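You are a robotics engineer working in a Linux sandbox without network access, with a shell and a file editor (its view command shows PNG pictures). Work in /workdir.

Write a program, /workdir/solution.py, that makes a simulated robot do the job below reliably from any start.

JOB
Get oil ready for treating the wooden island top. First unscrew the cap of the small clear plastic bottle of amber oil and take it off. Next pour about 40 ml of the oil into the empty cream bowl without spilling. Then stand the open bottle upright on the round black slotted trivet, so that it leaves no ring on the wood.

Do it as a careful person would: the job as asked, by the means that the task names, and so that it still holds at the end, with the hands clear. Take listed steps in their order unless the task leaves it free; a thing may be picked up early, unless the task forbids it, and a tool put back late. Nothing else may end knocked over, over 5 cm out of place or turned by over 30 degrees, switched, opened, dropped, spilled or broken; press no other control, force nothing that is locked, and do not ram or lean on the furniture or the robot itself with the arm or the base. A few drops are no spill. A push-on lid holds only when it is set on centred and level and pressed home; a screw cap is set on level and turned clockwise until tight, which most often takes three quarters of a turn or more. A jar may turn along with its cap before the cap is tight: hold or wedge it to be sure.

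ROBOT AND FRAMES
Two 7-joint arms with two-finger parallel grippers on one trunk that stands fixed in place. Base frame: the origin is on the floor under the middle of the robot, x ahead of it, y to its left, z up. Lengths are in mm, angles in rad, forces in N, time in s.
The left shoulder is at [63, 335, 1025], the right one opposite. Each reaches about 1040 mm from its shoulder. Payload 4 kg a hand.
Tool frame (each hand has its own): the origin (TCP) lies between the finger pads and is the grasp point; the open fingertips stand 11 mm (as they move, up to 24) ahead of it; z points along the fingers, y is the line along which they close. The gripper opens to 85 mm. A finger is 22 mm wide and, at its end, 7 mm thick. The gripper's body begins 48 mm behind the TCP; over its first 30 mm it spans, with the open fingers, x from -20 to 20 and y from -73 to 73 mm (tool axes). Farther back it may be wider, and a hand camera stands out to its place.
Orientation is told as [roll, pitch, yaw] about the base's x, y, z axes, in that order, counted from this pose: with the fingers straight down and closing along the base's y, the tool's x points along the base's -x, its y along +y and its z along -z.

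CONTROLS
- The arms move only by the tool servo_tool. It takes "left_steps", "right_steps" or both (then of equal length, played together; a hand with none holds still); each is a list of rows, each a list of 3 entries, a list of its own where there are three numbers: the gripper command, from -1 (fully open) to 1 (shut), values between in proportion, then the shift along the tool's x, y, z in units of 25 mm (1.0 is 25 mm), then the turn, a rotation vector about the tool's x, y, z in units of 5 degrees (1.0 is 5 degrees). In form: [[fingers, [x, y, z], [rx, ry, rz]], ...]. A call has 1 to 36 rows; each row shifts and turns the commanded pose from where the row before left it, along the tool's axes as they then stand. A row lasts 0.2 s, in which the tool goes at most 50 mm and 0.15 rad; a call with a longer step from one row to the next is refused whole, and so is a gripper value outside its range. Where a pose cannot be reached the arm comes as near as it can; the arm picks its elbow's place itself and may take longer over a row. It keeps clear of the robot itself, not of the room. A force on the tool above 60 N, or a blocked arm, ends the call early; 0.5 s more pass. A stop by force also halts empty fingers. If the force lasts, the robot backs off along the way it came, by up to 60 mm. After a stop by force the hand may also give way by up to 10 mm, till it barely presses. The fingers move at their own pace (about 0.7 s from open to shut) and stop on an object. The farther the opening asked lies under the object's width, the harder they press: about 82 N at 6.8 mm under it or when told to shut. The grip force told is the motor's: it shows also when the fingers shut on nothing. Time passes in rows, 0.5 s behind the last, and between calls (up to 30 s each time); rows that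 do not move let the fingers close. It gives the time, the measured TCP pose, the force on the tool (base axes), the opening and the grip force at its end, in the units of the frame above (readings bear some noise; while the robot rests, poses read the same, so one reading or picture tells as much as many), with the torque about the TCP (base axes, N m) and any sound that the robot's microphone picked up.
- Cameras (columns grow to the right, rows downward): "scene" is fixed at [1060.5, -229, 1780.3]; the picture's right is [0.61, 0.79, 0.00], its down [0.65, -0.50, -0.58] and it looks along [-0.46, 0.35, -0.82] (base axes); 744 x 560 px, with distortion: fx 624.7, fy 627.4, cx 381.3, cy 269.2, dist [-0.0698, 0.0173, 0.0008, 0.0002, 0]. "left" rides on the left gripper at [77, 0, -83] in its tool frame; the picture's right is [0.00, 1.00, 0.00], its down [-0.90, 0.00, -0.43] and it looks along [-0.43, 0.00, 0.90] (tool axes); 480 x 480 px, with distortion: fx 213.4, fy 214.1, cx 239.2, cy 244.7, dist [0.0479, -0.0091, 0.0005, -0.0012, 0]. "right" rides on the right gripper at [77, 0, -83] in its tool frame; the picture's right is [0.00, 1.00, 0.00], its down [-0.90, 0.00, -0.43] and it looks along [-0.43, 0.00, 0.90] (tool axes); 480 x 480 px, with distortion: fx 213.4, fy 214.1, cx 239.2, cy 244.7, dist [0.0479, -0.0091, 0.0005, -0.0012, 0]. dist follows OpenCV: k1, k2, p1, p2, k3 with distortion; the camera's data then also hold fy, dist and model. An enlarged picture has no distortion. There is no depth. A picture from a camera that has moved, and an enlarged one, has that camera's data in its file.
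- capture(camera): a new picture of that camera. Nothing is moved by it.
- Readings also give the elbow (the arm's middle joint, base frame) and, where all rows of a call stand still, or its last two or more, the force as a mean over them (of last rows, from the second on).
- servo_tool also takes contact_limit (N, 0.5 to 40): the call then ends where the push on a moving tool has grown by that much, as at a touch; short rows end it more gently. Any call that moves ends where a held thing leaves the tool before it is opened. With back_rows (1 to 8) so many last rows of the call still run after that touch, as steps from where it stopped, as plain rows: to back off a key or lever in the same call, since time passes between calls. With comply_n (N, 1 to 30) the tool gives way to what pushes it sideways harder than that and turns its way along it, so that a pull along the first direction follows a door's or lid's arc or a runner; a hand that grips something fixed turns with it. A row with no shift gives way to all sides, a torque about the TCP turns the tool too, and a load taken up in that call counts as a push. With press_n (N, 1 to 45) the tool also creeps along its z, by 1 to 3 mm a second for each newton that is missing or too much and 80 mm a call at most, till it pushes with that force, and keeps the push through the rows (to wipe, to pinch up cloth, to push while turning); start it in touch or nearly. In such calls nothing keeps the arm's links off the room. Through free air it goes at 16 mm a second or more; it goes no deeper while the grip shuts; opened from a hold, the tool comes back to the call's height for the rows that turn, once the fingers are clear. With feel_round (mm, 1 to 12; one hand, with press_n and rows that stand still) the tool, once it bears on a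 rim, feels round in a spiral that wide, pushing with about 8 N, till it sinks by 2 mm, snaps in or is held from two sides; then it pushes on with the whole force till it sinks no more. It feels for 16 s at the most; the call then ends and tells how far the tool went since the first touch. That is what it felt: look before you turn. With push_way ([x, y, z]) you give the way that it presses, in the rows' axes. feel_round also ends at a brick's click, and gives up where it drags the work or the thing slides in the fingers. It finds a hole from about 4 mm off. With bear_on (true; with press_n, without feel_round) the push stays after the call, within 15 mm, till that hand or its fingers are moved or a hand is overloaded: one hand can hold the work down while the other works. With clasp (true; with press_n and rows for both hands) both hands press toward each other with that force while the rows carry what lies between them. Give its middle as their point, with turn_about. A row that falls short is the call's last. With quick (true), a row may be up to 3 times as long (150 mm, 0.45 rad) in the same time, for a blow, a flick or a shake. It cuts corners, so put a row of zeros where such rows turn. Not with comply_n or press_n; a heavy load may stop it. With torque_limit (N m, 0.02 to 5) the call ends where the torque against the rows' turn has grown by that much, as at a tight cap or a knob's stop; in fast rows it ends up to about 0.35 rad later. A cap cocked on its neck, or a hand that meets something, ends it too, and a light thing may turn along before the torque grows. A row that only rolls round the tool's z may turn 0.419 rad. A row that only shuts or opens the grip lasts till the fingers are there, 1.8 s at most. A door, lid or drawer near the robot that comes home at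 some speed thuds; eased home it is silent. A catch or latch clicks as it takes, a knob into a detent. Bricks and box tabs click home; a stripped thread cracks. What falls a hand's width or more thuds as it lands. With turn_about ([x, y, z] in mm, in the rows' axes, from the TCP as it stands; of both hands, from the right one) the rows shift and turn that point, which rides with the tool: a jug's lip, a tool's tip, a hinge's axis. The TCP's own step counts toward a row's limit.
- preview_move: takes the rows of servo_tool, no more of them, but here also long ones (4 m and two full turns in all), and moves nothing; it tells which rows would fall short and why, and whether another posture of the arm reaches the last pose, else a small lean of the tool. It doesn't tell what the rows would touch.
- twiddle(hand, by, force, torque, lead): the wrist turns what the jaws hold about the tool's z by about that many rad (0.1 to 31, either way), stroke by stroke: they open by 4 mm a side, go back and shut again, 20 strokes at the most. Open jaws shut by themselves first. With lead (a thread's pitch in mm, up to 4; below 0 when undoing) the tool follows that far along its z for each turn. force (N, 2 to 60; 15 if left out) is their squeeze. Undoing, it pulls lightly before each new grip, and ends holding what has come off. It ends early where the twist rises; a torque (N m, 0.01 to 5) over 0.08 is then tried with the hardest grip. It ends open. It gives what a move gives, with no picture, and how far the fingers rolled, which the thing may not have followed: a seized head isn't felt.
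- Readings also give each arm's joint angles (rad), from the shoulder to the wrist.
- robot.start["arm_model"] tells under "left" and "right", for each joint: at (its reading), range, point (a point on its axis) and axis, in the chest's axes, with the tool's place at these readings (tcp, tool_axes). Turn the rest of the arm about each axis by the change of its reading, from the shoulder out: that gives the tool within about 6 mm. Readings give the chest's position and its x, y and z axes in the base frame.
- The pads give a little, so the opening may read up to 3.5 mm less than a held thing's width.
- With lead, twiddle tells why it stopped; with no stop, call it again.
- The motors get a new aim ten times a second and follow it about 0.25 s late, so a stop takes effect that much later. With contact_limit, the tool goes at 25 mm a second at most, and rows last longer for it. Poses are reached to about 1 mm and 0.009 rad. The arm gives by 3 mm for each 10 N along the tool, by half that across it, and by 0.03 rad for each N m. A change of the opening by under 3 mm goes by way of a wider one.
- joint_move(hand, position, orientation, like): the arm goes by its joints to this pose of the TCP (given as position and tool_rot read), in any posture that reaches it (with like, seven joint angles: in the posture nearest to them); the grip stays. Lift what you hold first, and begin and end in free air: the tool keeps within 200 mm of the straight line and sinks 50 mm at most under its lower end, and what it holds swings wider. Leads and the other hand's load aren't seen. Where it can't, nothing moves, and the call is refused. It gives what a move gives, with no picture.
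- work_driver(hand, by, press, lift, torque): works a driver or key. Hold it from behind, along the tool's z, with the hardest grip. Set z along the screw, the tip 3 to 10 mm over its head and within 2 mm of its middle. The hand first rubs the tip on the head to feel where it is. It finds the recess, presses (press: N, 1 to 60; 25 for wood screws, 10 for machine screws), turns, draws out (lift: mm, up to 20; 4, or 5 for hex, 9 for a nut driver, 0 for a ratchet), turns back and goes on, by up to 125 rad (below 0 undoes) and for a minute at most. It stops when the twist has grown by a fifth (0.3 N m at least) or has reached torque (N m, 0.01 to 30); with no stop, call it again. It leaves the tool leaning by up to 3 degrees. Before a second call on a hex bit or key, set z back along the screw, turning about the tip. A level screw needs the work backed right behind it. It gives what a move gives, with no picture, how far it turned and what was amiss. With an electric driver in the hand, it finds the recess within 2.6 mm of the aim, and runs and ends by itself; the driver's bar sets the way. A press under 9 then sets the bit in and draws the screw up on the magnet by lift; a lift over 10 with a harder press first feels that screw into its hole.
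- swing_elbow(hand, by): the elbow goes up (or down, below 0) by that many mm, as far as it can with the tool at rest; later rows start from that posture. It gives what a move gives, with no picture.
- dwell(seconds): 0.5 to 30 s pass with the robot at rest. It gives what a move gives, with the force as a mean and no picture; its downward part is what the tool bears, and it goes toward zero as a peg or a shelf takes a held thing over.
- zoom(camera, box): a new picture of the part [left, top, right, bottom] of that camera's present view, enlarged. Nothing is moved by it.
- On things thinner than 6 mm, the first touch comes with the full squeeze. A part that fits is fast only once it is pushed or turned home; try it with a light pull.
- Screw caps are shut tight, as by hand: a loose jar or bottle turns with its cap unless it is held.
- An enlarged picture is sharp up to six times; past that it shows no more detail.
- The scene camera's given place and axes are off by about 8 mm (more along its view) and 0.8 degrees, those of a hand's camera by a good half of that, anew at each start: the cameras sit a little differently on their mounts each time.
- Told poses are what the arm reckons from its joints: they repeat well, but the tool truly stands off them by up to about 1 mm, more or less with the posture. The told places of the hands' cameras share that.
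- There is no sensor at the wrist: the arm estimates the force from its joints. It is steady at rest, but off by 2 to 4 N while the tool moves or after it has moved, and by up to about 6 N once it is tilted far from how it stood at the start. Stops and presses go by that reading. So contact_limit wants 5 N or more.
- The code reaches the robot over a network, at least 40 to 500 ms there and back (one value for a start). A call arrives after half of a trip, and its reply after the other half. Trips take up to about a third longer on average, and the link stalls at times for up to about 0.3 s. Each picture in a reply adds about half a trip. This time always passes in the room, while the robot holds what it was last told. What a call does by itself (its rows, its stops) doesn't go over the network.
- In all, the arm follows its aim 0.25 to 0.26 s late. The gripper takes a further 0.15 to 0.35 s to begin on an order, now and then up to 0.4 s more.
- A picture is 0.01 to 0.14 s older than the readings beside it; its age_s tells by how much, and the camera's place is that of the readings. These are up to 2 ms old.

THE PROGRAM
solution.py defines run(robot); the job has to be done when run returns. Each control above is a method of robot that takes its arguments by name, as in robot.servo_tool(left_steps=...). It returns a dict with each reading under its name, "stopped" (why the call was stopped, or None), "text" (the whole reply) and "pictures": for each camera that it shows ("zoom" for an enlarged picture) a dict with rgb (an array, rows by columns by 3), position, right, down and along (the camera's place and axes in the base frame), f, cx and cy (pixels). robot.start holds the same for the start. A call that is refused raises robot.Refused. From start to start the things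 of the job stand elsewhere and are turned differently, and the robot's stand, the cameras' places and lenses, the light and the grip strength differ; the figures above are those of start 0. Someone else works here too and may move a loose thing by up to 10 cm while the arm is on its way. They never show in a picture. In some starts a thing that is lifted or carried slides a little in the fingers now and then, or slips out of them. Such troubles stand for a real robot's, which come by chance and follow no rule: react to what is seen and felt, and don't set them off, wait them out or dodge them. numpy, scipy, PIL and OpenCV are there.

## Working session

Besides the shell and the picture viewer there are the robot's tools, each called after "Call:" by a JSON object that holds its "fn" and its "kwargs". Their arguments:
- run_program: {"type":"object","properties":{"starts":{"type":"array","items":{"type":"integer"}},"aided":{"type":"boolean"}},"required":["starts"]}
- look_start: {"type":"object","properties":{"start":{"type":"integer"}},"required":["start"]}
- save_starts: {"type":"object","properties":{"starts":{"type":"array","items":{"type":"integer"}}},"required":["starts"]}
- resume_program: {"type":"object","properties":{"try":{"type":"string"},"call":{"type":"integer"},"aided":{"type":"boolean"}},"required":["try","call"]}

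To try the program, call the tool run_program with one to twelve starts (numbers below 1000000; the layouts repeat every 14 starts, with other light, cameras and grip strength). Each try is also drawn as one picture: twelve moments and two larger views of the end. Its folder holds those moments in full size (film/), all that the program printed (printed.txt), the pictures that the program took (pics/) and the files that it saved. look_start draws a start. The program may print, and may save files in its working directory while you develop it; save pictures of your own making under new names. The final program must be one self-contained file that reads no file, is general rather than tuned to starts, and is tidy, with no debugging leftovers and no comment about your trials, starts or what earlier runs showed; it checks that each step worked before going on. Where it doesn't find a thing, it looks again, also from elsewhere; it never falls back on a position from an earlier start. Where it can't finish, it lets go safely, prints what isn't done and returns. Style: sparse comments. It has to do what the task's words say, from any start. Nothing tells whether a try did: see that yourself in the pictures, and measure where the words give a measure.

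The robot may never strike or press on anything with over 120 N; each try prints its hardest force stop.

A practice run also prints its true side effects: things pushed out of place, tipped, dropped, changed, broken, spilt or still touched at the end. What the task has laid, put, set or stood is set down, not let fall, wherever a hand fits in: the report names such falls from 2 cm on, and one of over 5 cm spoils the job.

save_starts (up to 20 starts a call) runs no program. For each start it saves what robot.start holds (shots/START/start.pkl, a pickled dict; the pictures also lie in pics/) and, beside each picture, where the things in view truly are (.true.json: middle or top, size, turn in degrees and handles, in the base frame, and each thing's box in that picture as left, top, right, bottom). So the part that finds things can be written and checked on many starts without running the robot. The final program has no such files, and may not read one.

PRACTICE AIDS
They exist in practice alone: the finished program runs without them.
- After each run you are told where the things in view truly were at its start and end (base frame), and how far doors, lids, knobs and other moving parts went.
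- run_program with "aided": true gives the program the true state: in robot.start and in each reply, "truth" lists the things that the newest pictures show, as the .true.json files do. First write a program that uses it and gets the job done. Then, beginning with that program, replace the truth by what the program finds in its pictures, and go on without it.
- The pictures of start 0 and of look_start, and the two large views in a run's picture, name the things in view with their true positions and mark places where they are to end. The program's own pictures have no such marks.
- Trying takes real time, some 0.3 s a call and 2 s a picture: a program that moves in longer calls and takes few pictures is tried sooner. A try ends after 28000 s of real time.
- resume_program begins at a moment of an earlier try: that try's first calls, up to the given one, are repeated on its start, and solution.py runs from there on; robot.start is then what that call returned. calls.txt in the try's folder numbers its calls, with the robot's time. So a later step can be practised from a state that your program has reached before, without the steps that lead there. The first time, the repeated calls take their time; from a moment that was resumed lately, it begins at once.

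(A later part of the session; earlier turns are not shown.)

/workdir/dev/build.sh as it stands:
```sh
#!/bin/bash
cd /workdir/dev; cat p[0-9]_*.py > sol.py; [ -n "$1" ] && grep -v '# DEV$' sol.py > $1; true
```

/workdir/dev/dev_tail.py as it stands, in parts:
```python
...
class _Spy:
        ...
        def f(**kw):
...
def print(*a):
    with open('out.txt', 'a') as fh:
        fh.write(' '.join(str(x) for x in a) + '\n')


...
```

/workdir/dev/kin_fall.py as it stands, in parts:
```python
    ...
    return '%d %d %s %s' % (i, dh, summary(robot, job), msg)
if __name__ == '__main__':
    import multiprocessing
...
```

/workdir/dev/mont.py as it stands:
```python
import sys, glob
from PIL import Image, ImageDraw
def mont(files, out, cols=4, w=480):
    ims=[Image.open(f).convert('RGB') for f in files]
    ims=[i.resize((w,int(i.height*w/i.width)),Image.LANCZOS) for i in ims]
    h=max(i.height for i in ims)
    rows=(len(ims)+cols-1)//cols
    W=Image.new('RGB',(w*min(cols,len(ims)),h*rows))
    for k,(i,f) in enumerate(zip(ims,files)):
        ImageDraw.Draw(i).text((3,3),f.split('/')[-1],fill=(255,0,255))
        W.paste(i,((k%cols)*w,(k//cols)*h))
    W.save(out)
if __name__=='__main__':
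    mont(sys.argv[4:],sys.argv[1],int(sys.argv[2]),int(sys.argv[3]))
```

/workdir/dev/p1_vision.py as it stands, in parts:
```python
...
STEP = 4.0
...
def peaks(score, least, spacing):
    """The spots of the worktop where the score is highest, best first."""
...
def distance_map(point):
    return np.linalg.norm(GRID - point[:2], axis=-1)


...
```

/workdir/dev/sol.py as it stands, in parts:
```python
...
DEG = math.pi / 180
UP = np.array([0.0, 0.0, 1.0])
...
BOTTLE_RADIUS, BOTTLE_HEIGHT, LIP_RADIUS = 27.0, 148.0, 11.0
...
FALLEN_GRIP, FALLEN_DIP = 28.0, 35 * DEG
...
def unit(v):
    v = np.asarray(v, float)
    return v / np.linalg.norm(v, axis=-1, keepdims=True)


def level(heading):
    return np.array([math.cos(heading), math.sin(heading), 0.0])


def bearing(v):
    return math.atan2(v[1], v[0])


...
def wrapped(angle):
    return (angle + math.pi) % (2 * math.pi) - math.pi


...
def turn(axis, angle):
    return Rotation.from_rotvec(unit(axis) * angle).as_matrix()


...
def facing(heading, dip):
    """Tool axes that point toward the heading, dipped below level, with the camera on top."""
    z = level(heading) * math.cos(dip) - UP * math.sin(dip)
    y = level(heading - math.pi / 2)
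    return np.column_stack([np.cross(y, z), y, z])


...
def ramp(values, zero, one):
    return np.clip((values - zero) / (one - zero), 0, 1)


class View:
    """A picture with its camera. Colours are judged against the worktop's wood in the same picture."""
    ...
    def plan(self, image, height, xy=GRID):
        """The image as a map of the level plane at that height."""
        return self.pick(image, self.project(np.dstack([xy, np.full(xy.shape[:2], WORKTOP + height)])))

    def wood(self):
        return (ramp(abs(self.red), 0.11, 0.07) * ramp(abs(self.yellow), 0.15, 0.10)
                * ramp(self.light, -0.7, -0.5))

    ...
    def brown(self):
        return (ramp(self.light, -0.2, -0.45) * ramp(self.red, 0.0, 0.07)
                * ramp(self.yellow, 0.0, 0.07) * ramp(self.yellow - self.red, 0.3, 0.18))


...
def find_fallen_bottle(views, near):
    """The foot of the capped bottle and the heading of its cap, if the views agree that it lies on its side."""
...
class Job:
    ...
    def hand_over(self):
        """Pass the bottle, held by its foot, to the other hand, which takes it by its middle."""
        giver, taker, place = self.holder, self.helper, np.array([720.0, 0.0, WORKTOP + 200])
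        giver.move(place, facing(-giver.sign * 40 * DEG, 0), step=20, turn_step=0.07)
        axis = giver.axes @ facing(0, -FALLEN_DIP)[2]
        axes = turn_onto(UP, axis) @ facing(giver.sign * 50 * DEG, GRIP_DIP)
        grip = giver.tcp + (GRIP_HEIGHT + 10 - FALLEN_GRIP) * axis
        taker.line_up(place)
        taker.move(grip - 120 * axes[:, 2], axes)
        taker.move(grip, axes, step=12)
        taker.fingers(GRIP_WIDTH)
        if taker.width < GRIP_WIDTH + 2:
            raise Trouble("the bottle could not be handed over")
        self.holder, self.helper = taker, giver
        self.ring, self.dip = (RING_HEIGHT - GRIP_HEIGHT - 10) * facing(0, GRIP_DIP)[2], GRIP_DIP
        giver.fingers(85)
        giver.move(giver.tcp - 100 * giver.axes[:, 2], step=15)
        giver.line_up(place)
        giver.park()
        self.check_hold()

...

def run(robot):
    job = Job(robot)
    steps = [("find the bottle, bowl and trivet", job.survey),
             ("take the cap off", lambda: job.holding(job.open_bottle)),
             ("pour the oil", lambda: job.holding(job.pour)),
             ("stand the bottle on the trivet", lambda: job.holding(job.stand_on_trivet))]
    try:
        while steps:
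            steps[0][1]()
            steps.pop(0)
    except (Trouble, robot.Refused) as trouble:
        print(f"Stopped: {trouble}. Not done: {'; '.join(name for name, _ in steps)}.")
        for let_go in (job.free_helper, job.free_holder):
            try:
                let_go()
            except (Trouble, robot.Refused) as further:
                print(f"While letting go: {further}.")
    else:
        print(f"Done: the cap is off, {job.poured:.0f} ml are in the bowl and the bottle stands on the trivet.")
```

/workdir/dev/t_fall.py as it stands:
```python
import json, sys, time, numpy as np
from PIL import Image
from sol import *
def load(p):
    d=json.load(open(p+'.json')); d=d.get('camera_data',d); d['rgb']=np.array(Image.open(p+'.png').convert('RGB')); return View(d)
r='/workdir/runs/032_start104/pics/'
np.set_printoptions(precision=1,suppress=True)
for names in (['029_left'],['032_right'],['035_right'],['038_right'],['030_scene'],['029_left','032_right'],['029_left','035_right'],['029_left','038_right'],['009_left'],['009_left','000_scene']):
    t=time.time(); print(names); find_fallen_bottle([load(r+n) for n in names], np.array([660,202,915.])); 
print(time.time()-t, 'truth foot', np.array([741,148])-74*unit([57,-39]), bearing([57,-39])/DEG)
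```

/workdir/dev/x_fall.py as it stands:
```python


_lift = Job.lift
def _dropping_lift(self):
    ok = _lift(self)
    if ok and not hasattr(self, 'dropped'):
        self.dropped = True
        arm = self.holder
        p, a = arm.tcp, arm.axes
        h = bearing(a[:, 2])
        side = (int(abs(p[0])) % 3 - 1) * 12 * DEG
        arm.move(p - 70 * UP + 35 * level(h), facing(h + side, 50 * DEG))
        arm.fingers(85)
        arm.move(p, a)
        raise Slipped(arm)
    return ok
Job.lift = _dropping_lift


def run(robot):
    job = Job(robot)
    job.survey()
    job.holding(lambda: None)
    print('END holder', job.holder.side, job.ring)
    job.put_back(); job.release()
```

Call:
{"fn": "run_program", "kwargs": {"starts": [6,2,5,13], "aided": true}}

```text
start 6: the program ran to its end; ended at 68 s after 44 calls; force stops 0; side effects: block oil tipped; picture: runs/033_start6/film.png
truly, at the start (base frame, mm): block oil bottle middle [660.0, 202.0, 989.0], turned -129.0 degrees; prep bowl middle [853.0, 378.0, 949.0], turned 57.0 degrees; trivet top [674.0, -98.0, 933.0], turned 73.0 degrees; lid middle [660.0, 202.0, 1058.0], turned -129.0 degrees; trivet middle [674.0, -98.0, 924.0], turned 73.0 degrees
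truly, at the end (base frame, mm): block oil bottle middle [731.0, 149.0, 942.0], turned -131.0 degrees; prep bowl middle [853.0, 378.0, 949.0], turned 57.0 degrees; trivet top [674.0, -98.0, 933.0], turned 73.0 degrees; wooden spoon middle [639.0, -380.0, 923.0], turned 92.0 degrees; turner middle [669.0, -602.0, 1063.0], turned 90.0 degrees; lid middle [783.0, 103.0, 942.0], turned -131.0 degrees; slotted spoon middle [648.0, -619.0, 1061.0], turned 97.0 degrees; wooden spatula middle [693.0, -628.0, 1051.0], turned 78.0 degrees; trivet middle [674.0, -98.0, 924.0], turned 73.0 degrees; kitchen scale middle [859.0, -450.0, 924.0], turned 90.0 degrees; utensil crock middle [669.0, -660.0, 988.0], turned 0.0 degrees; kitchen scale tare button middle [945.0, -395.0, 934.0], slid to -0.0 (shut 0.0, open 2.0)
truly, parts that move: gadget drawer slides from 0 (shut) to 470 (open) mm: 0 at the start, 0 to 0 on the way, 0 at the end; kitchen scale tare button slides from 0 (shut) to 2 (open) mm: -0 at the start, -0 to -0 on the way, -0 at the end
EXC ^^^^^^^^^^^^^^^^^^^^^^^^^
  File "solution.py", line 608, in search
    raise Trouble(f"the {name} was not found")
<run_path>.Trouble: the bottle was not found

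start 2: the program ran to its end; ended at 31 s after 21 calls; force stops 0; side effects: block oil is still touched; picture: runs/033_start2/film.png
truly, at the start (base frame, mm): block oil bottle middle [865.0, -81.0, 989.0], turned 175.0 degrees; prep bowl middle [758.0, 234.0, 949.0], turned 123.0 degrees; trivet top [836.0, -236.0, 933.0], turned -16.0 degrees
truly, at the end (base frame, mm): block oil bottle middle [891.0, -97.0, 1026.0], turned 169.0 degrees; prep bowl middle [758.0, 234.0, 949.0], turned 123.0 degrees; trivet top [836.0, -236.0, 933.0], turned -16.0 degrees; lid middle [918.0, -119.0, 1085.0], turned 169.0 degrees; trivet middle [836.0, -236.0, 924.0], turned -16.0 degrees; egg middle [1014.0, 22.0, 943.0], turned -132.0 degrees; egg bowl middle [1010.0, 41.0, 949.0], turned 0.0 degrees; egg middle [1014.0, 65.0, 944.0], turned -160.0 degrees; gadget drawer middle [806.0, 96.0, 769.0], slid to 0.0 (shut 0.0, open 470.0); kitchen scale tare button middle [986.0, -414.0, 934.0], slid to -0.0 (shut 0.0, open 2.0); rice cup middle [1240.0, -170.0, 965.0], turned 0.0 degrees; wooden spoon middle [680.0, -399.0, 923.0], turned 92.0 degrees; kitchen scale middle [900.0, -469.0, 924.0], turned 90.0 degrees; saucepan lid middle [1168.0, -391.0, 1030.0], turned -110.0 degrees; saucepan middle [1140.0, -469.0, 964.0], turned -110.0 degrees; slotted spoon middle [689.0, -638.0, 1061.0], turned 97.0 degrees
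truly, parts that move: gadget drawer slides from 0 (shut) to 470 (open) mm: 0 at the start, 0 to 0 on the way, 0 at the end; kitchen scale tare button slides from 0 (shut) to 2 (open) mm: -0 at the start, -0 to -0 on the way, -0 at the end
EXC  line 499, in follow
    raise Trouble(f"the {self.side} arm fell short of {point.round()}")
<run_path>.Trouble: the left arm fell short of [ 896.  -98. 1007.]

start 5: the program ran to its end; ended at 177 s after 111 calls; force stops 0; side effects: block oil was dropped, not set down; block oil bottle was let fall 11 cm into its place; picture: runs/033_start5/film.png
truly, at the start (base frame, mm): block oil bottle middle [758.0, -54.0, 989.0], turned 84.0 degrees; prep bowl middle [685.0, 187.0, 949.0], turned 126.0 degrees; trivet top [940.0, -305.0, 933.0], turned -179.0 degrees
truly, at the end (base frame, mm): block oil bottle middle [784.0, -52.0, 989.0], turned 161.0 degrees; prep bowl middle [685.0, 187.0, 949.0], turned 126.0 degrees; trivet top [940.0, -305.0, 933.0], turned -179.0 degrees; lid middle [784.0, -52.0, 1058.0], turned 161.0 degrees; gadget drawer middle [806.0, 96.0, 769.0], slid to 0.0 (shut 0.0, open 470.0); trivet middle [940.0, -305.0, 924.0], turned -179.0 degrees; wooden spoon middle [739.0, -430.0, 923.0], turned 92.0 degrees; egg middle [1073.0, -9.0, 943.0], turned -132.0 degrees; egg bowl middle [1069.0, 10.0, 949.0], turned 0.0 degrees; egg middle [1073.0, 34.0, 944.0], turned -160.0 degrees
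truly, parts that move: gadget drawer slides from 0 (shut) to 470 (open) mm: 0 at the start, 0 to 0 on the way, 0 at the end

start 13: the program ran to its end; ended at 62 s after 44 calls; force stops 0; side effects: block oil tipped; block oil was dropped, not set down; picture: runs/033_start13/film.png
truly, at the start (base frame, mm): block oil bottle middle [834.0, 206.0, 989.0], turned -63.0 degrees; prep bowl middle [670.0, 338.0, 949.0], turned -39.0 degrees; trivet top [780.0, -33.0, 933.0], turned 78.0 degrees
truly, at the end (base frame, mm): block oil bottle middle [921.0, 229.0, 942.0], turned -81.0 degrees; prep bowl middle [670.0, 338.0, 949.0], turned -39.0 degrees; trivet top [780.0, -33.0, 933.0], turned 78.0 degrees; turner middle [710.0, -533.0, 1063.0], turned 90.0 degrees; trivet middle [780.0, -33.0, 924.0], turned 78.0 degrees; slotted spoon middle [689.0, -550.0, 1061.0], turned 97.0 degrees; wooden spatula middle [734.0, -559.0, 1051.0], turned 78.0 degrees; wooden spoon middle [680.0, -311.0, 923.0], turned 92.0 degrees; lid middle [990.0, 240.0, 942.0], turned -81.0 degrees; egg middle [1014.0, 153.0, 944.0], turned -160.0 degrees; egg bowl middle [1010.0, 129.0, 949.0], turned 0.0 degrees; egg middle [1014.0, 110.0, 943.0], turned -132.0 degrees; utensil crock middle [710.0, -591.0, 988.0], turned 0.0 degrees; kitchen scale middle [900.0, -381.0, 924.0], turned 90.0 degrees
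truly, parts that move: gadget drawer slides from 0 (shut) to 470 (open) mm: 0 at the start, 0 to 0 on the way, 0 at the end
EXC ^^^^^^^^^^^^^^^^^^^^^^^^^
  File "solution.py", line 608, in search
    raise Trouble(f"the {name} was not found")
<run_path>.Trouble: the bottle was not found
```

```bash
cd /workdir/runs; for s in 6 5 13; do echo == $s; grep -v "^  cap " 033_start$s/out.txt | head -20 | cut -c1-150; done; sed -n 19,70p 033_start5/log.txt | sed -E 's/q=\[[^]]*\]//g' | cut -c1-200; ls 033_start6/pics | grep png | tr '\n' ' '; echo;  ls 033_start13/pics | grep png | tr '\n' ' '
```

```text
== 6
    [truth] block oil bottle [660. 202. 989.] 0
    [truth] prep bowl [853. 378. 949.] 0
    [truth] trivet [674. -98. 933.] None
    [truth] lid [ 660.  202. 1058.] 0
holder left [660. 200. 915.] [856. 372. 915.] [ 676. -116.  915.] [array([-4.4,  2.7,  7.5]), array([-4. , -2.4,  3.1])]
  lookout [656. 208. 915.] -38 -12 [852. 376. 915.]
    [truth] block oil bottle [ 659.  202. 1019.] 0
  hold [ 60.9   0.4 -11.6] 12.5 ['0.84'] 53.2
    [truth] block oil bottle [ 660.  202. 1084.] 0
  hold [ 61.    0.7 -11. ] 12.6 ['0.84'] 53.2
    [truth] block oil bottle [ 689.  177. 1012.] 38
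Starting the step anew: the left hand lost what it held.
  fallen None
n.py", line 1190, in run
    job.holding(lambda: None)
    ~~~~~~~~~~~^^^^^^^^^^^^^^
  File "solution.py", line 812, in holding
    self.take_bottle()
    ~~~~~~~~~~~~~~~~^^
  File "solution.py", line 781, in take_bottle
== 5
    [truth] block oil bottle [758. -54. 989.] 0
    [truth] prep bowl [685. 187. 949.] 0
    [truth] trivet [ 940. -305.  933.] None
holder right [752. -36. 915.] [688. 200. 915.] [ 936. -292.  915.] [array([ 3.1,  2.4, -8.6]), array([-1.2,  1.3,  1.8])]
    [truth] lid [ 758.  -54. 1058.] 0
  lookout [756. -52. 915.] 23 22 [688. 192. 915.]
    [truth] block oil bottle [ 758.  -54. 1020.] 0
  hold [ 64.8  -0.9 -12.3] 12.4 ['0.75'] 53.2
    [truth] block oil bottle [ 758.  -53. 1085.] 0
  hold [ 64.8  -0.6 -12.4] 12.5 ['0.75'] 53.2
    [truth] block oil bottle [ 795.  -39. 1012.] 38
Starting the step anew: the right hand lost what it held.
  fallen (np.float32(0.30058175), array([776., -36., 915.]), np.float64(0.13962634015954636))
Starting the step anew: the right hand lost what it held.
  fallen (np.float32(0.3410745), array([752., -40., 915.]), np.float64(0.0))
  hold [40.  -1.2 -7.2] 7.3 ['0.37'] 53.2
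  hold [40.1 -1.4 -7.3] 7.2 ['0.34'] 53.2
  hold [37.3 -1.7  3.9] 6.5 ['0.44'] 52.8
  hold [36.9 -1.6  4.7] 6.2 ['0.52'] 52.8
  down True [ 0.1 -0.9  2.3]
== 13
    [truth] block oil bottle [834. 206. 989.] 0
    [truth] prep bowl [670. 338. 949.] 0
    [truth] trivet [780. -33. 933.] None
holder left [824. 212. 915.] [652. 352. 915.] [760. -20. 915.] [array([-1.8, -1. ,  3.4]), array([ 2.4,  0. , 12.4])]
    [truth] lid [ 834.  206. 1058.] 0
  lookout [828. 204. 915.] 16 -10 [660. 332. 915.]
    [truth] block oil bottle [ 835.  205. 1019.] 1
  hold [ 62.1   3.1 -12.3] 12.2 ['0.74'] 52.8
    [truth] block oil bottle [ 835.  205. 1083.] 1
  hold [ 62.3   3.1 -12. ] 12.5 ['0.75'] 52.8
    [truth] block oil bottle [ 872.  214. 1011.] 38
Starting the step anew: the left hand lost what it held.
  fallen None
n.py", line 1190, in run
    job.holding(lambda: None)
    ~~~~~~~~~~~^^^^^^^^^^^^^^
  File "solution.py", line 812, in holding
    self.take_bottle()
    ~~~~~~~~~~~~~~~~^^
  File "solution.py", line 781, in take_bottle
19 servo_tool t=27.3 right [756.8, -54.0, 1077.6]  F=[1.6, -1.3, -2.8] w=53.2 None | []
20 zoom {'camera': 'right', 'box': [92, 56, 369, 333]} [('block oil bottle', [758.0, -53.0, 1085.0], 0), ('lid', [758.0, -53.0, 1154.0], 0)]
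21 servo_tool t=29.9 right [789.0, -40.0, 1007.1]  F=[1.3, -0.7, -2.4] w=53.2 None | []
22 servo_tool t=31.5 right [789.2, -40.5, 1007.2]  F=[0.6, -0.6, -0.6] w=85.1 None | []
23 servo_tool t=34.4 right [756.6, -53.5, 1076.8]  F=[1.8, -0.1, -0.1] w=85.1 None | []
24 servo_tool t=35.9 right [756.5, -53.6, 1077.6]  F=[2.2, 0.1, -0.2] w=85.1 None | []
25 servo_tool t=38.1 right [647.9, -99.4, 1102.8]  F=[1.7, 0.2, 1.1] w=85.1 None | []
26 servo_tool t=39.0 left [430.0, 335.2, 1194.1]  F=[1.1, -0.7, 0.6] w=85.1 None | []
27 servo_tool t=39.7 right [648.4, -99.9, 1129.6]  F=[1.8, -1.6, -0.1] w=85.1 None | []
28 servo_tool t=40.5 right [636.2, -101.9, 1130.1]  F=[2.3, 0.4, 0.5] w=85.1 None | []
29 servo_tool t=43.3 left [664.0, 132.4, 1186.1]  F=[2.3, 1.3, -1.0] w=85.1 None | []
30 zoom {'camera': 'left', 'box': [174, 131, 389, 346]} [('block oil bottle', [843.0, -30.0, 942.0], 90), ('lid', [911.0, -16.0, 942.0], 90)]
31 zoom {'camera': 'right', 'box': [109, 169, 367, 427]} [('block oil bottle', [843.0, -30.0, 942.0], 90), ('lid', [911.0, -16.0, 942.0], 90)]
32 servo_tool t=47.9 left [428.6, 335.7, 1194.4]  F=[0.9, -1.0, 2.1] w=85.1 None | []
33 servo_tool t=49.3 right [695.6, -47.3, 1074.7]  F=[0.3, 0.7, 0.8] w=85.1 None | []
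34 servo_tool t=51.1 right [730.1, -41.6, 996.7]  F=[0.9, -0.7, 0.7] w=85.1 None | []
35 servo_tool t=56.8 right [803.5, -31.8, 943.9]  F=[-1.1, -1.4, 1.0] w=85.1 None | []
36 servo_tool t=58.9 right [803.4, -32.6, 944.2]  F=[-0.7, -1.4, 0.6] w=54.0 None | []
37 servo_tool t=62.1 right [754.3, -38.5, 1076.4]  F=[2.1, -1.1, -0.3] w=42.9 None | []
38 servo_tool t=63.1 right [752.4, -36.8, 1078.9]  F=[1.0, -1.7, 0.0] w=47.1 stopped in row 3 (right hand): the held thing left the tool; the commanded pose is now the measured one | []
39 servo_tool t=64.3 right [751.9, -35.7, 1078.5]  F=[0.6, -0.6, -0.4] w=84.7 None | []
40 servo_tool t=66.5 right [637.2, -57.7, 1101.8]  F=[1.0, -0.3, 0.2] w=84.7 None | []
41 servo_tool t=67.3 left [430.0, 334.7, 1195.3]  F=[0.7, -0.7, 0.3] w=85.1 None | []
42 servo_tool t=68.1 right [637.5, -57.2, 1130.4]  F=[0.5, -0.6, -0.6] w=84.7 None | []
43 servo_tool t=69.3 right [633.0, -88.1, 1130.1]  F=[1.1, 0.2, 0.3] w=84.7 None | []
44 servo_tool t=71.9 left [654.9, 146.5, 1186.0]  F=[0.3, 0.6, 0.9] w=85.1 None | []
45 zoom {'camera': 'left', 'box': [175, 132, 389, 346]} [('block oil bottle', [819.0, -43.0, 942.0], 90), ('lid', [888.0, -35.0, 942.0], 90)]
46 zoom {'camera': 'right', 'box': [108, 168, 366, 426]} [('block oil bottle', [819.0, -43.0, 942.0], 90), ('lid', [888.0, -35.0, 942.0], 90)]
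47 servo_tool t=76.2 left [429.6, 336.0, 1193.8]  F=[1.7, -1.8, 2.1] w=85.1 None | []
48 servo_tool t=77.8 right [670.1, -40.7, 1076.0]  F=[0.9, 0.3, -1.9] w=84.7 None | []
49 servo_tool t=79.5 right [706.5, -39.1, 996.5]  F=[0.6, -0.7, 0.4] w=84.7 None | []
50 servo_tool t=85.3 right [781.5, -39.0, 943.9]  F=[1.0, -0.3, 0.2] w=84.7 None | []
51 servo_tool t=86.9 right [781.2, -38.8, 944.5]  F=[1.3, 0.2, 0.2] w=52.4 None | []
52 servo_tool t=89.9 right [729.2, -40.2, 1075.0]  F=[0.0, -0.4, -2.0] w=52.4 None | []
53 servo_tool t=92.7 right [719.8, 0.1, 1115.1]  F=[1.8, -0.5, -1.6] w=52.4 None | []
54 servo_tool t=96.3 left [603.4, 58.4, 1130.5]  F=[2.2, 0.4, 0.7] w=85.1 None | []
55 servo_tool t=98.4 left [676.2, 116.3, 1174.7]  F=[2.1, 1.3, -0.1] w=85.1 None | []
56 servo_tool t=101.0 left [743.9, 25.5, 1154.1]  F=[-3.3, 12.6, -0.5] w=85.9 None | []
57 servo_tool t=102.5 left [748.5, 29.6, 1151.5]  F=[6.8, 12.1, 0.8] w=58.1 None | []
58 servo_tool t=104.4 right [720.1, 0.6, 1115.2]  F=[2.0, -1.1, 0.7] w=85.1 None | []
59 servo_tool t=106.4 right [643.7, -64.6, 1115.1]  F=[1.5, 0.0, 0.1] w=85.1 None | []
60 servo_tool t=107.8 right [604.3, -59.3, 1128.8]  F=[2.5, -1.1, 0.0] w=85.1 None | []
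61 servo_tool t=111.5 right [429.5, -333.4, 1196.7]  F=[0.4, -1.1, -1.0] w=85.1 None | []
62 zoom {'camera': 'left', 'box': [123, 114, 348, 339]} [('block oil bottle', [740.0, -2.0, 1137.0], 40), ('lid', [776.0, 24.0, 1190.0], 40)]
63 zoom {'camera': 'left', 'box': [84, 76, 386, 378]} [('block oil bottle', [740.0, -2.0, 1137.0], 40), ('lid', [776.0, 24.0, 1190.0], 40)]
64 servo_tool t=115.3 left [779.9, -39.5, 1087.1]  F=[0.5, 0.9, -0.3] w=52.8 None | []
65 zoom {'camera': 'left', 'box': [123, 114, 348, 339]} [('block oil bottle', [792.0, -47.0, 1063.0], 4), ('lid', [796.0, -45.0, 1133.0], 4)]
66 zoom {'camera': 'left', 'box': [84, 76, 386, 378]} [('block oil bottle', [792.0, -47.0, 1063.0], 4), ('lid', [796.0, -45.0, 1133.0], 4)]
67 servo_tool t=117.9 left [771.2, -38.0, 1024.1]  F=[3.5, 0.3, -0.5] w=52.8 None | []
68 servo_tool t=119.9 left [771.4, -38.0, 1012.4]  F=[2.5, -0.5, 0.9] w=52.8 stopped in row 7 (left hand): the force on the tool changed by as much as was asked; the commanded pose now lies on the row
69 servo_tool t=121.3 left [771.4, -38.0, 1012.3]  F=[2.1, 1.0, 1.3] w=84.7 None | []
70 servo_tool t=123.1 left [692.7, 3.6, 1021.8]  F=[2.9, -0.5, -0.9] w=84.7 None | []
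000_left.png 000_right.png 000_scene.png 009_left.png 010_zoom.png 013_zoom.png 015_zoom.png 017_zoom.png 020_zoom.png 022_zoom.png 024_zoom.png 037_zoom.png 038_zoom.png 043_left.png 044_scene.png 046_right.png 047_scene.png 049_right.png 050_scene.png 052_right.png 
000_left.png 000_right.png 000_scene.png 009_left.png 010_zoom.png 012_zoom.png 015_zoom.png 017_zoom.png 019_zoom.png 021_zoom.png 024_zoom.png 037_zoom.png 038_zoom.png 043_left.png 044_scene.png 046_right.png 047_scene.png 049_right.png 050_scene.png 052_right.png 
```

View /workdir/runs/033_start5/film.png

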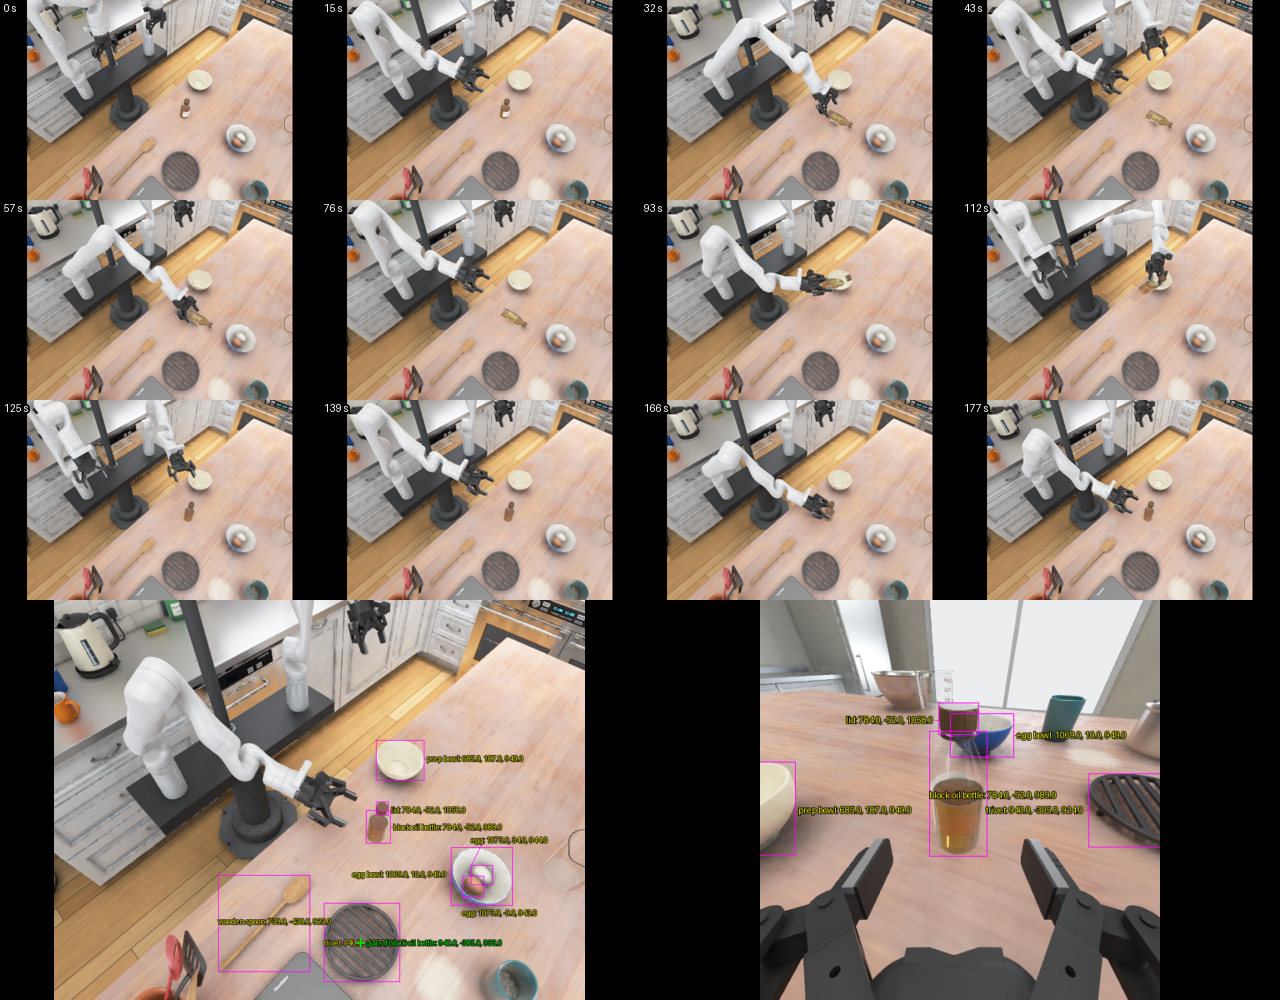

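```bash
cd /workdir/runs; grep -v "^  cap " 033_start5/out.txt | tail -n +21 | cut -c1-150; sed -n 71,120p 033_start5/log.txt | sed -E 's/q=\[[^]]*\]//g' | cut -c1-170 | grep -v "^.. servo.*None" ; grep -n -i "sound\|thud" 033_start5/log.txt | head; tail -5 033_start5/log.txt | cut -c1-250; cd ../dev; python3 mont.py /tmp/m.png 4 400 ../runs/033_start6/pics/03[78]_zoom.png ../runs/033_start13/pics/03[78]_zoom.png $(ls ../runs/033_start5/pics/*zoom.png | sed -n '8,11p')
```

```text
  lookout [788. -52. 915.] 22 21 [688. 188. 915.]
  hold [39.1  0.3 -7.7] 12.2 ['0.69'] 52.4
  down True [0.5 0.2 1.9]
  lookout [788. -48. 915.] 21 22 [688. 188. 915.]
  hold [ 65.7  -0.4 -12.1] 12.5 ['0.73'] 52.4
  hold [ 65.6  -0.6 -11.8] 12.7 ['0.76'] 52.4
END holder right [ 65.6  -0.6 -11.8]
  down True [0.2 1.  1.8]
77 capture {'camera': 'right'} [('block oil bottle', [787.0, -53.0, 989.0], 0), ('lid', [787.0, -53.0, 1058.0], 0)]
78 zoom {'camera': 'right', 'box': [209, 202, 289, 282]} [('block oil bottle', [787.0, -53.0, 989.0], 0), ('lid', [787.0, -53.0, 1058.0], 0)]
80 zoom {'camera': 'right', 'box': [189, 102, 283, 196]} [('block oil bottle', [787.0, -53.0, 989.0], 0), ('lid', [787.0, -53.0, 1058.0], 0)]
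82 zoom {'camera': 'right', 'box': [160, 77, 310, 228]} [('block oil bottle', [787.0, -53.0, 989.0], 0), ('lid', [787.0, -53.0, 1058.0], 0)]
84 zoom {'camera': 'right', 'box': [103, 30, 362, 289]} [('block oil bottle', [787.0, -53.0, 989.0], 0), ('lid', [787.0, -53.0, 1058.0], 0)]
86 zoom {'camera': 'right', 'box': [126, 56, 339, 269]} [('block oil bottle', [787.0, -52.0, 989.0], 0), ('lid', [787.0, -52.0, 1059.0], 0)]
88 zoom {'camera': 'right', 'box': [89, 53, 372, 336]} [('block oil bottle', [787.0, -53.0, 992.0], 1), ('lid', [787.0, -54.0, 1061.0], 1)]
89 servo_tool t=151.9 right [785.5, -52.1, 1008.4]  F=[2.2, -1.0, 0.7] w=52.4 stopped in row 4 (right hand): the force on the tool changed by as much as was asked; the co
94 capture {'camera': 'right'} [('block oil bottle', [786.0, -51.0, 989.0], 0), ('lid', [786.0, -51.0, 1058.0], 0)]
95 zoom {'camera': 'right', 'box': [193, 202, 273, 282]} [('block oil bottle', [786.0, -51.0, 989.0], 0), ('lid', [786.0, -51.0, 1058.0], 0)]
97 zoom {'camera': 'right', 'box': [191, 102, 285, 196]} [('block oil bottle', [786.0, -51.0, 989.0], 0), ('lid', [786.0, -51.0, 1058.0], 0)]
99 zoom {'camera': 'right', 'box': [160, 76, 313, 228]} [('block oil bottle', [786.0, -51.0, 989.0], 0), ('lid', [786.0, -51.0, 1058.0], 0)]
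100 servo_tool t=164.0 right [784.5, -52.1, 981.1]  F=[1.5, -1.1, -0.2] w=85.1 None | []
101 zoom {'camera': 'right', 'box': [105, 34, 357, 286]} [('block oil bottle', [786.0, -51.0, 989.0], 0), ('lid', [786.0, -51.0, 1058.0], 0)]
102 servo_tool t=165.8 right [784.3, -52.1, 981.4]  F=[1.5, -1.2, -0.2] w=52.4 None | []
103 zoom {'camera': 'right', 'box': [127, 56, 336, 265]} [('block oil bottle', [786.0, -51.0, 989.0], 0), ('lid', [786.0, -51.0, 1058.0], 0)]
104 servo_tool t=167.3 right [785.2, -52.2, 1011.4]  F=[1.7, 0.4, -1.8] w=52.4 None | []
105 zoom {'camera': 'right', 'box': [93, 53, 371, 332]} [('block oil bottle', [787.0, -51.0, 1019.0], 0), ('lid', [787.0, -51.0, 1088.0], 0)]
106 servo_tool t=169.6 right [785.7, -52.4, 1076.6]  F=[0.7, -1.5, -2.0] w=52.4 None | []
107 zoom {'camera': 'right', 'box': [93, 53, 371, 331]} [('block oil bottle', [788.0, -51.0, 1084.0], 0), ('lid', [788.0, -51.0, 1154.0], 0)]
108 servo_tool t=171.8 right [782.4, -52.2, 994.2]  F=[2.2, -0.1, -2.0] w=52.4 None | []
109 servo_tool t=173.8 right [782.7, -52.0, 981.5]  F=[0.1, -0.8, -0.2] w=52.4 stopped in row 7 (right hand): the force on the tool changed by as much as was asked; the c
110 servo_tool t=175.2 right [782.7, -52.0, 981.7]  F=[0.3, -1.7, 0.4] w=85.1 None | []
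111 servo_tool t=177.2 right [700.4, -84.7, 1001.2]  F=[0.9, -0.7, -1.2] w=85.1 None | []
107 zoom {'camera': 'right', 'box': [93, 53, 371, 331]} [('block oil bottle', [788.0, -51.0, 1084.0], 0), ('lid', [788.0, -51.0, 1154.0], 0)]
108 servo_tool t=171.8 right [782.4, -52.2, 994.2] q=[0.115, 0.829, -0.386, 1.758, -0.099, -0.77, 0.337] F=[2.2, -0.1, -2.0] w=52.4 None | []
109 servo_tool t=173.8 right [782.7, -52.0, 981.5] q=[0.106, 0.86, -0.396, 1.759, -0.087, -0.805, 0.353] F=[0.1, -0.8, -0.2] w=52.4 stopped in row 7 (right hand): the force on the tool changed by as much as was asked; the commanded pose now lies on t
110 servo_tool t=175.2 right [782.7, -52.0, 981.7] q=[0.108, 0.855, -0.394, 1.758, -0.094, -0.791, 0.358] F=[0.3, -1.7, 0.4] w=85.1 None | []
111 servo_tool t=177.2 right [700.4, -84.7, 1001.2] q=[0.065, 0.71, -0.415, 2.058, -0.089, -0.941, 0.314] F=[0.9, -0.7, -1.2] w=85.1 None | []
```

View /tmp/m.png

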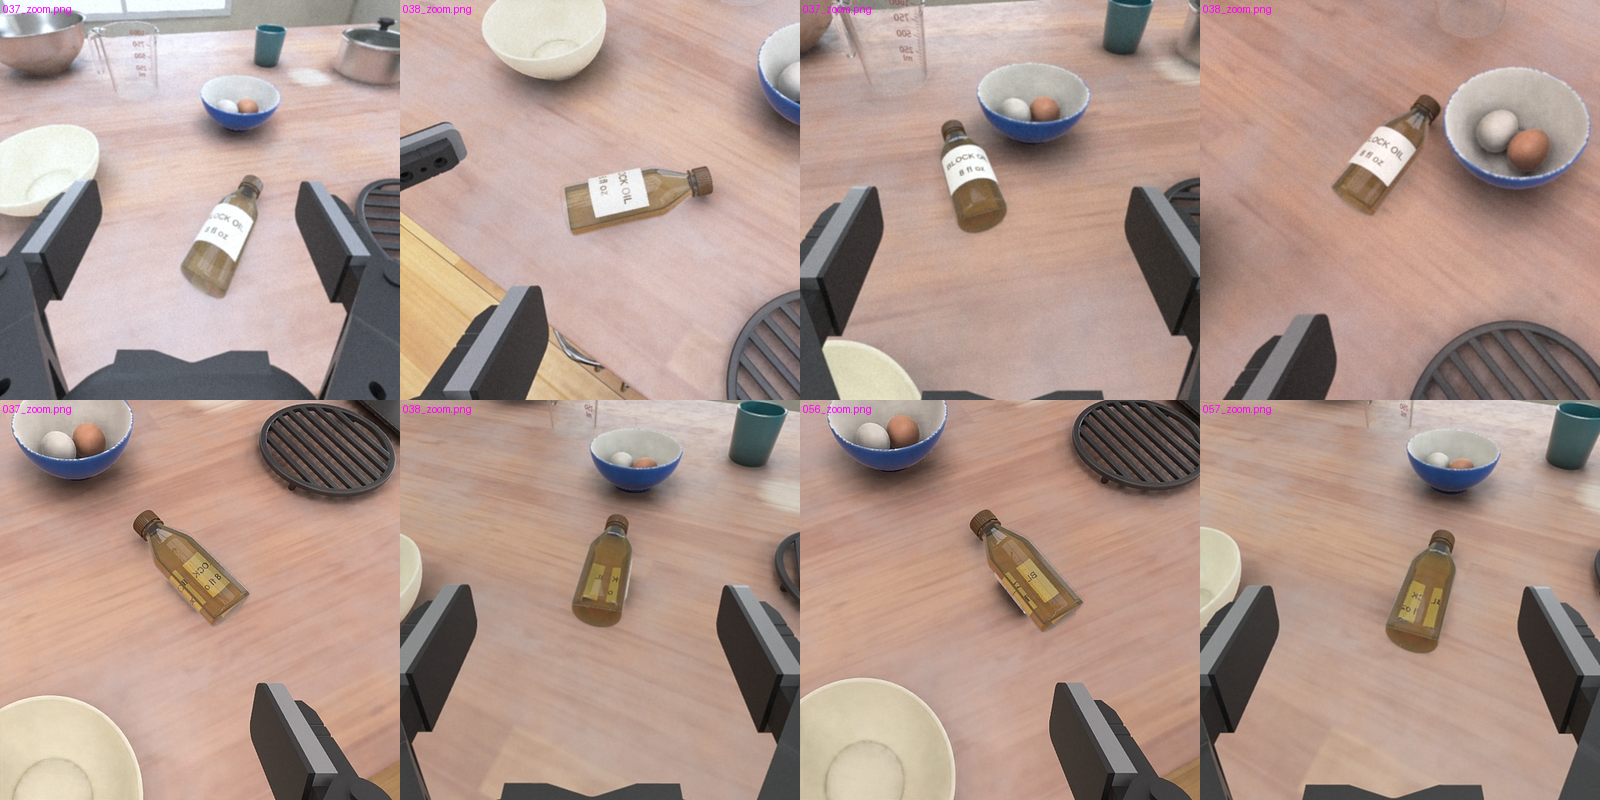

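```bash
cd /workdir/dev; cat > t_fall2.py <<'E'
import json, sys, time, numpy as np, re, ast, glob, cv2
from PIL import Image
import sol
from sol import *
np.set_printoptions(precision=1,suppress=True)
def load(p):
    d=json.load(open(p+'.json')); d['rgb']=np.array(Image.open(p+'.png').convert('RGB')); return d
cases=[]
for run in sorted(glob.glob('/workdir/runs/03[3-9]_*')+glob.glob('/workdir/runs/04*')):
    try: L=open(run+'/log.txt').read().split('\n'); out=open(run+'/out.txt').read()
    except Exception: continue
    errs=[np.array([float(v) for v in m.split(',')]) for m in re.findall(r'array\(\[([^]]*)\]\)',[l for l in out.split('\n') if l.startswith('holder')][0])]
    zl=[l for l in L if l.split(' ')[1:2]==['zoom']]; zf=sorted(glob.glob(run+'/pics/*zoom.json'))
    for k in range(len(zl)-1):
        if "'left'" in zl[k] and "'right'" in zl[k+1] and int(zl[k].split()[0])+1==int(zl[k+1].split()[0]) and 'block oil' in zl[k]:
            tr=dict((n,(np.array(p),t)) for n,p,t in ast.literal_eval(zl[k][zl[k].index('} [')+2:]))
            views=[]
            for j in (0,1):
                d=load(zf[k+j][:-5]); 
                # tool axes from zoom camera are unknown; approximate by camera axes
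                r,dn,al=[np.array(d[n]) for n in ('right','down','along')]
                ax=np.column_stack([-0.9*dn-0.43*al, r, -0.43*dn+0.9*al])
                views.append(View(d, ax@errs[j]))
            if 'lid' in tr: cases.append((run[-12:],views,tr))
if __name__=='__main__':
    tiles=[]
    for name,views,tr in cases:
        mid,tilt=tr['block oil bottle']; way=unit(tr['lid'][0]-mid); foot=mid-74*way
        r=find_fallen_bottle(views,foot)
        print(name,'tilt',tilt, None if r is None else ('along %.0f across %.0f head %.0f'%((r[0]-foot)[:2]@way[:2], np.cross(way,r[0]-foot)[2], wrapped(r[1]-bearing(way))/DEG)))
        if tilt<45: continue
        a,b=np.meshgrid(np.arange(-50,200,1.),np.arange(-70,70,1.)); xy=foot[:2]+a[...,None]*way[:2]+b[...,None]*np.array([-way[1],way[0]])
        row=[v.plan(f(v),27,xy) for f in (lambda v:v.wood(),lambda v:v.brown(),lambda v:ramp(v.light,-0.15,-0.45)) for v in views]
        tiles.append(np.hstack(row))
    Image.fromarray((np.vstack(tiles)*255).astype(np.uint8)).save('/tmp/m.png')
E
python3 t_fall2.py
```

```text
  fallen None
/033_start13 tilt 90 None
  fallen (np.float32(0.30240163), array([776., -36., 915.]), np.float64(0.13962634015954636))
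s/033_start5 tilt 90 along 7 across 8 head -4
  fallen (np.float32(0.34190068), array([752., -40., 915.]), np.float64(0.0))
s/033_start5 tilt 90 along 8 across 11 head -7
  fallen None
s/033_start6 tilt 90 None
```

View /tmp/m.png

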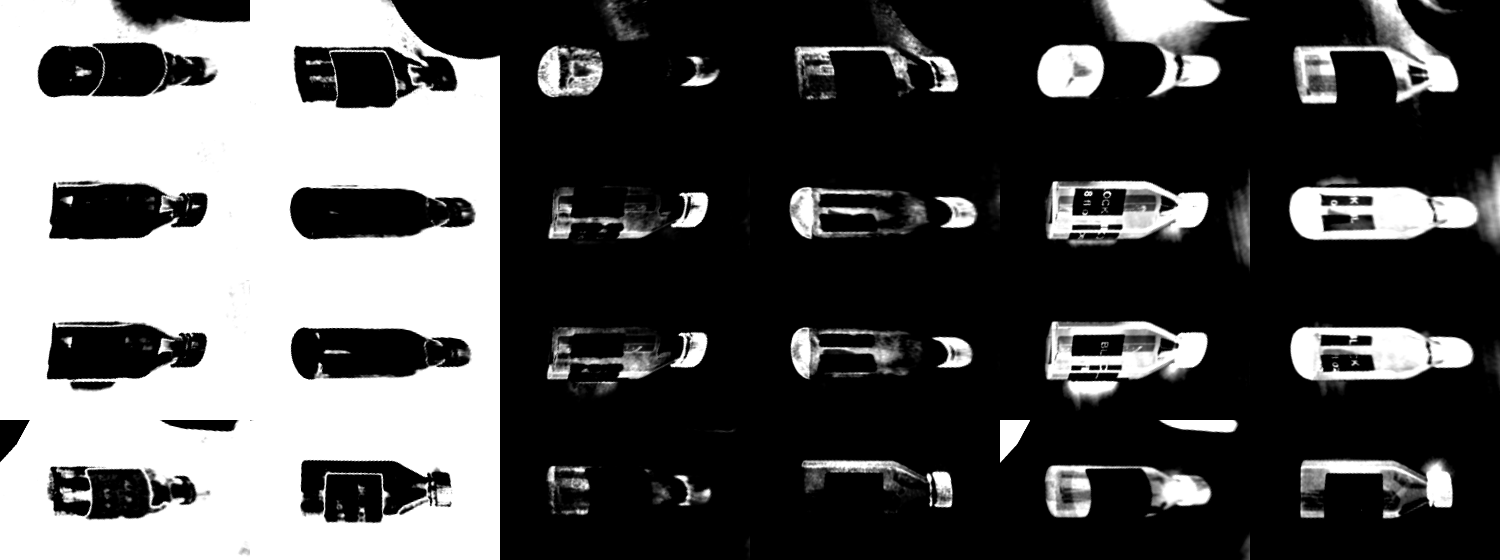

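```bash
cd /workdir/dev; cp p1_vision.bak_a p1_vision.py; python3 - <<'E'
s=open('p1_vision.py').read()
s=s.rstrip('\n')+'''


def find_fallen_bottle(views, near):
    """The foot of the capped bottle and the heading of its cap, if the views agree that it lies on its side."""
    dark = np.min([view.plan(ramp(view.light, -0.1, -0.35), BOTTLE_RADIUS) for view in views], axis=0)
    wood = np.max([view.plan(view.wood(), BOTTLE_RADIUS) for view in views], axis=0)

    def mean(plan, start, end, inner, outer):
        kernel = ((along > start) & (along < end) & (abs(across) >= inner) & (abs(across) < outer)).astype(np.float32)
        return cv2.filter2D(plan, -1, kernel / kernel.sum())

    found = []
    for heading in np.arange(0, 360, 3) * DEG:
        along, across = np.tensordot(turn(UP, -heading)[:2, :2], STEP * np.mgrid[-40:41, -40:41], 1)
        score = (mean(dark, 130, 151, 0, 14) * (1 - mean(wood, 0, 100, 0, 27)) * mean(wood, 0, 100, 29, 40)
                 * mean(wood, 122, 156, 20, 32) * mean(wood, -20, -2, 0, 27) * (distance_map(near) < 200))
        found += [(score.max(), foot, heading) for foot in peaks(score, 0.25, 400)]
    print('  fallen', max(found, key=lambda f: f[0], default=None))  # DEV
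    return max(found, key=lambda option: option[0])[1:] if found else None
'''
open('p1_vision.py','w').write(s)
E
./build.sh; python3 t_fall2.py; python3 t_fall.py | tail -11; grep -h "side effects" /workdir/runs/019_start102/printed.txt; cat /workdir/runs/019_start102/printed.txt | head
```

```text
  fallen (np.float32(0.6497416), array([844., 220., 915.]), np.float64(0.15707963267948966))
/033_start13 tilt 90 along -3 across 3 head -0
  fallen (np.float32(0.7969102), array([772., -44., 915.]), np.float64(0.20943951023931956))
s/033_start5 tilt 90 along 2 across 1 head 0
  fallen (np.float32(0.8353477), array([744., -44., 915.]), np.float64(0.05235987755982989))
s/033_start5 tilt 90 along -1 across 8 head -4
  fallen (np.float32(0.67704666), array([676., 200., 915.]), np.float64(5.550147021341968))
s/033_start6 tilt 90 along -1 across 2 head -1
['029_left', '032_right']
  fallen (np.float32(0.4021985), array([684., 192., 915.]), np.float64(5.654866776461628))
['029_left', '035_right']
  fallen (np.float32(0.40735197), array([684., 192., 915.]), np.float64(5.654866776461628))
['029_left', '038_right']
  fallen (np.float32(0.5799956), array([680., 188., 915.]), np.float64(5.707226654021458))
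['009_left']
  fallen (np.float32(0.5199134), array([620., 232., 915.]), np.float64(5.602506898901797))
['009_left', '000_scene']
  fallen (np.float32(0.29210466), array([620.,  16., 915.]), np.float64(5.707226654021458))
2.1725785732269287 truth foot [679.9 189.8] -34.38034472384487
```

```bash
cd /workdir/dev; python3 - <<'E'
s=open('p4_job.py').read()
s=s.replace("facing(0, -FALLEN_DIP)[2]","facing(0, FALLEN_DIP)[0]").replace("facing(-giver.sign * 40 * DEG, 0)","facing(-giver.sign * 40 * DEG, -10 * DEG)")
open('p4_job.py','w').write(s)
s=open('p1_vision.py').read()
s=s.replace("peaks(score, 0.25, 400)","peaks(score, 0.35, 400)")
open('p1_vision.py','w').write(s)
s=open('x_fall.py').read()
s=s.replace("+ 35 * level(h)","- 10 * level(h)")
s=s[:s.index("def run(robot)")]
open('x_fall.py','w').write(s)
E
./build.sh; python3 kin_fall.py | cut -c1-200 | grep -E "short|3\.[01] [0-9.]*\] q2" ; cat sol.py x_fall.py dev_tail.py > ../solution.py
```

```text
4 -35 l [0.9 1.  3.1 2.5] q2>-0.2 q4 0.4-2.2 q6 1.5 | r [0.7 0.9 1.8 2.7] q2>-0.3 q4 0.6-2.2 q6 1.7 
6 -35 l [0.6 0.4 2.  1. ] q2>-0.2 q4 1.4-2.4 q6 1.6 | r [1.1 1.  3.1 3.1] q2>-0.3 q4 0.6-2.2 q6 1.7 
6 0 l [0.6 0.4 1.5 1. ] q2>-0.2 q4 1.4-2.4 q6 1.5 | r [1.1 1.  3.1 3.1] q2>-0.4 q4 0.6-2.2 q6 1.7 
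9 35 l [1.  0.5 1.7 0.9] q2>-0.1 q4 1.4-2.5 q6 1.5 | r [0.6 0.2 0.1 0.1] q2>-0.5 q4 1.5-2.2 q6 1.5 the left arm fell short of [ 455.   33. 1075.] stand_up_if_fallen pick_up_fallen move
10 -35 l [1.1 0.4 1.4 0.8] q2>-0.2 q4 1.4-2.4 q6 1.5 | r [1.2 1.  3.1 3.1] q2>-0.4 q4 0.6-2.2 q6 1.7 
```

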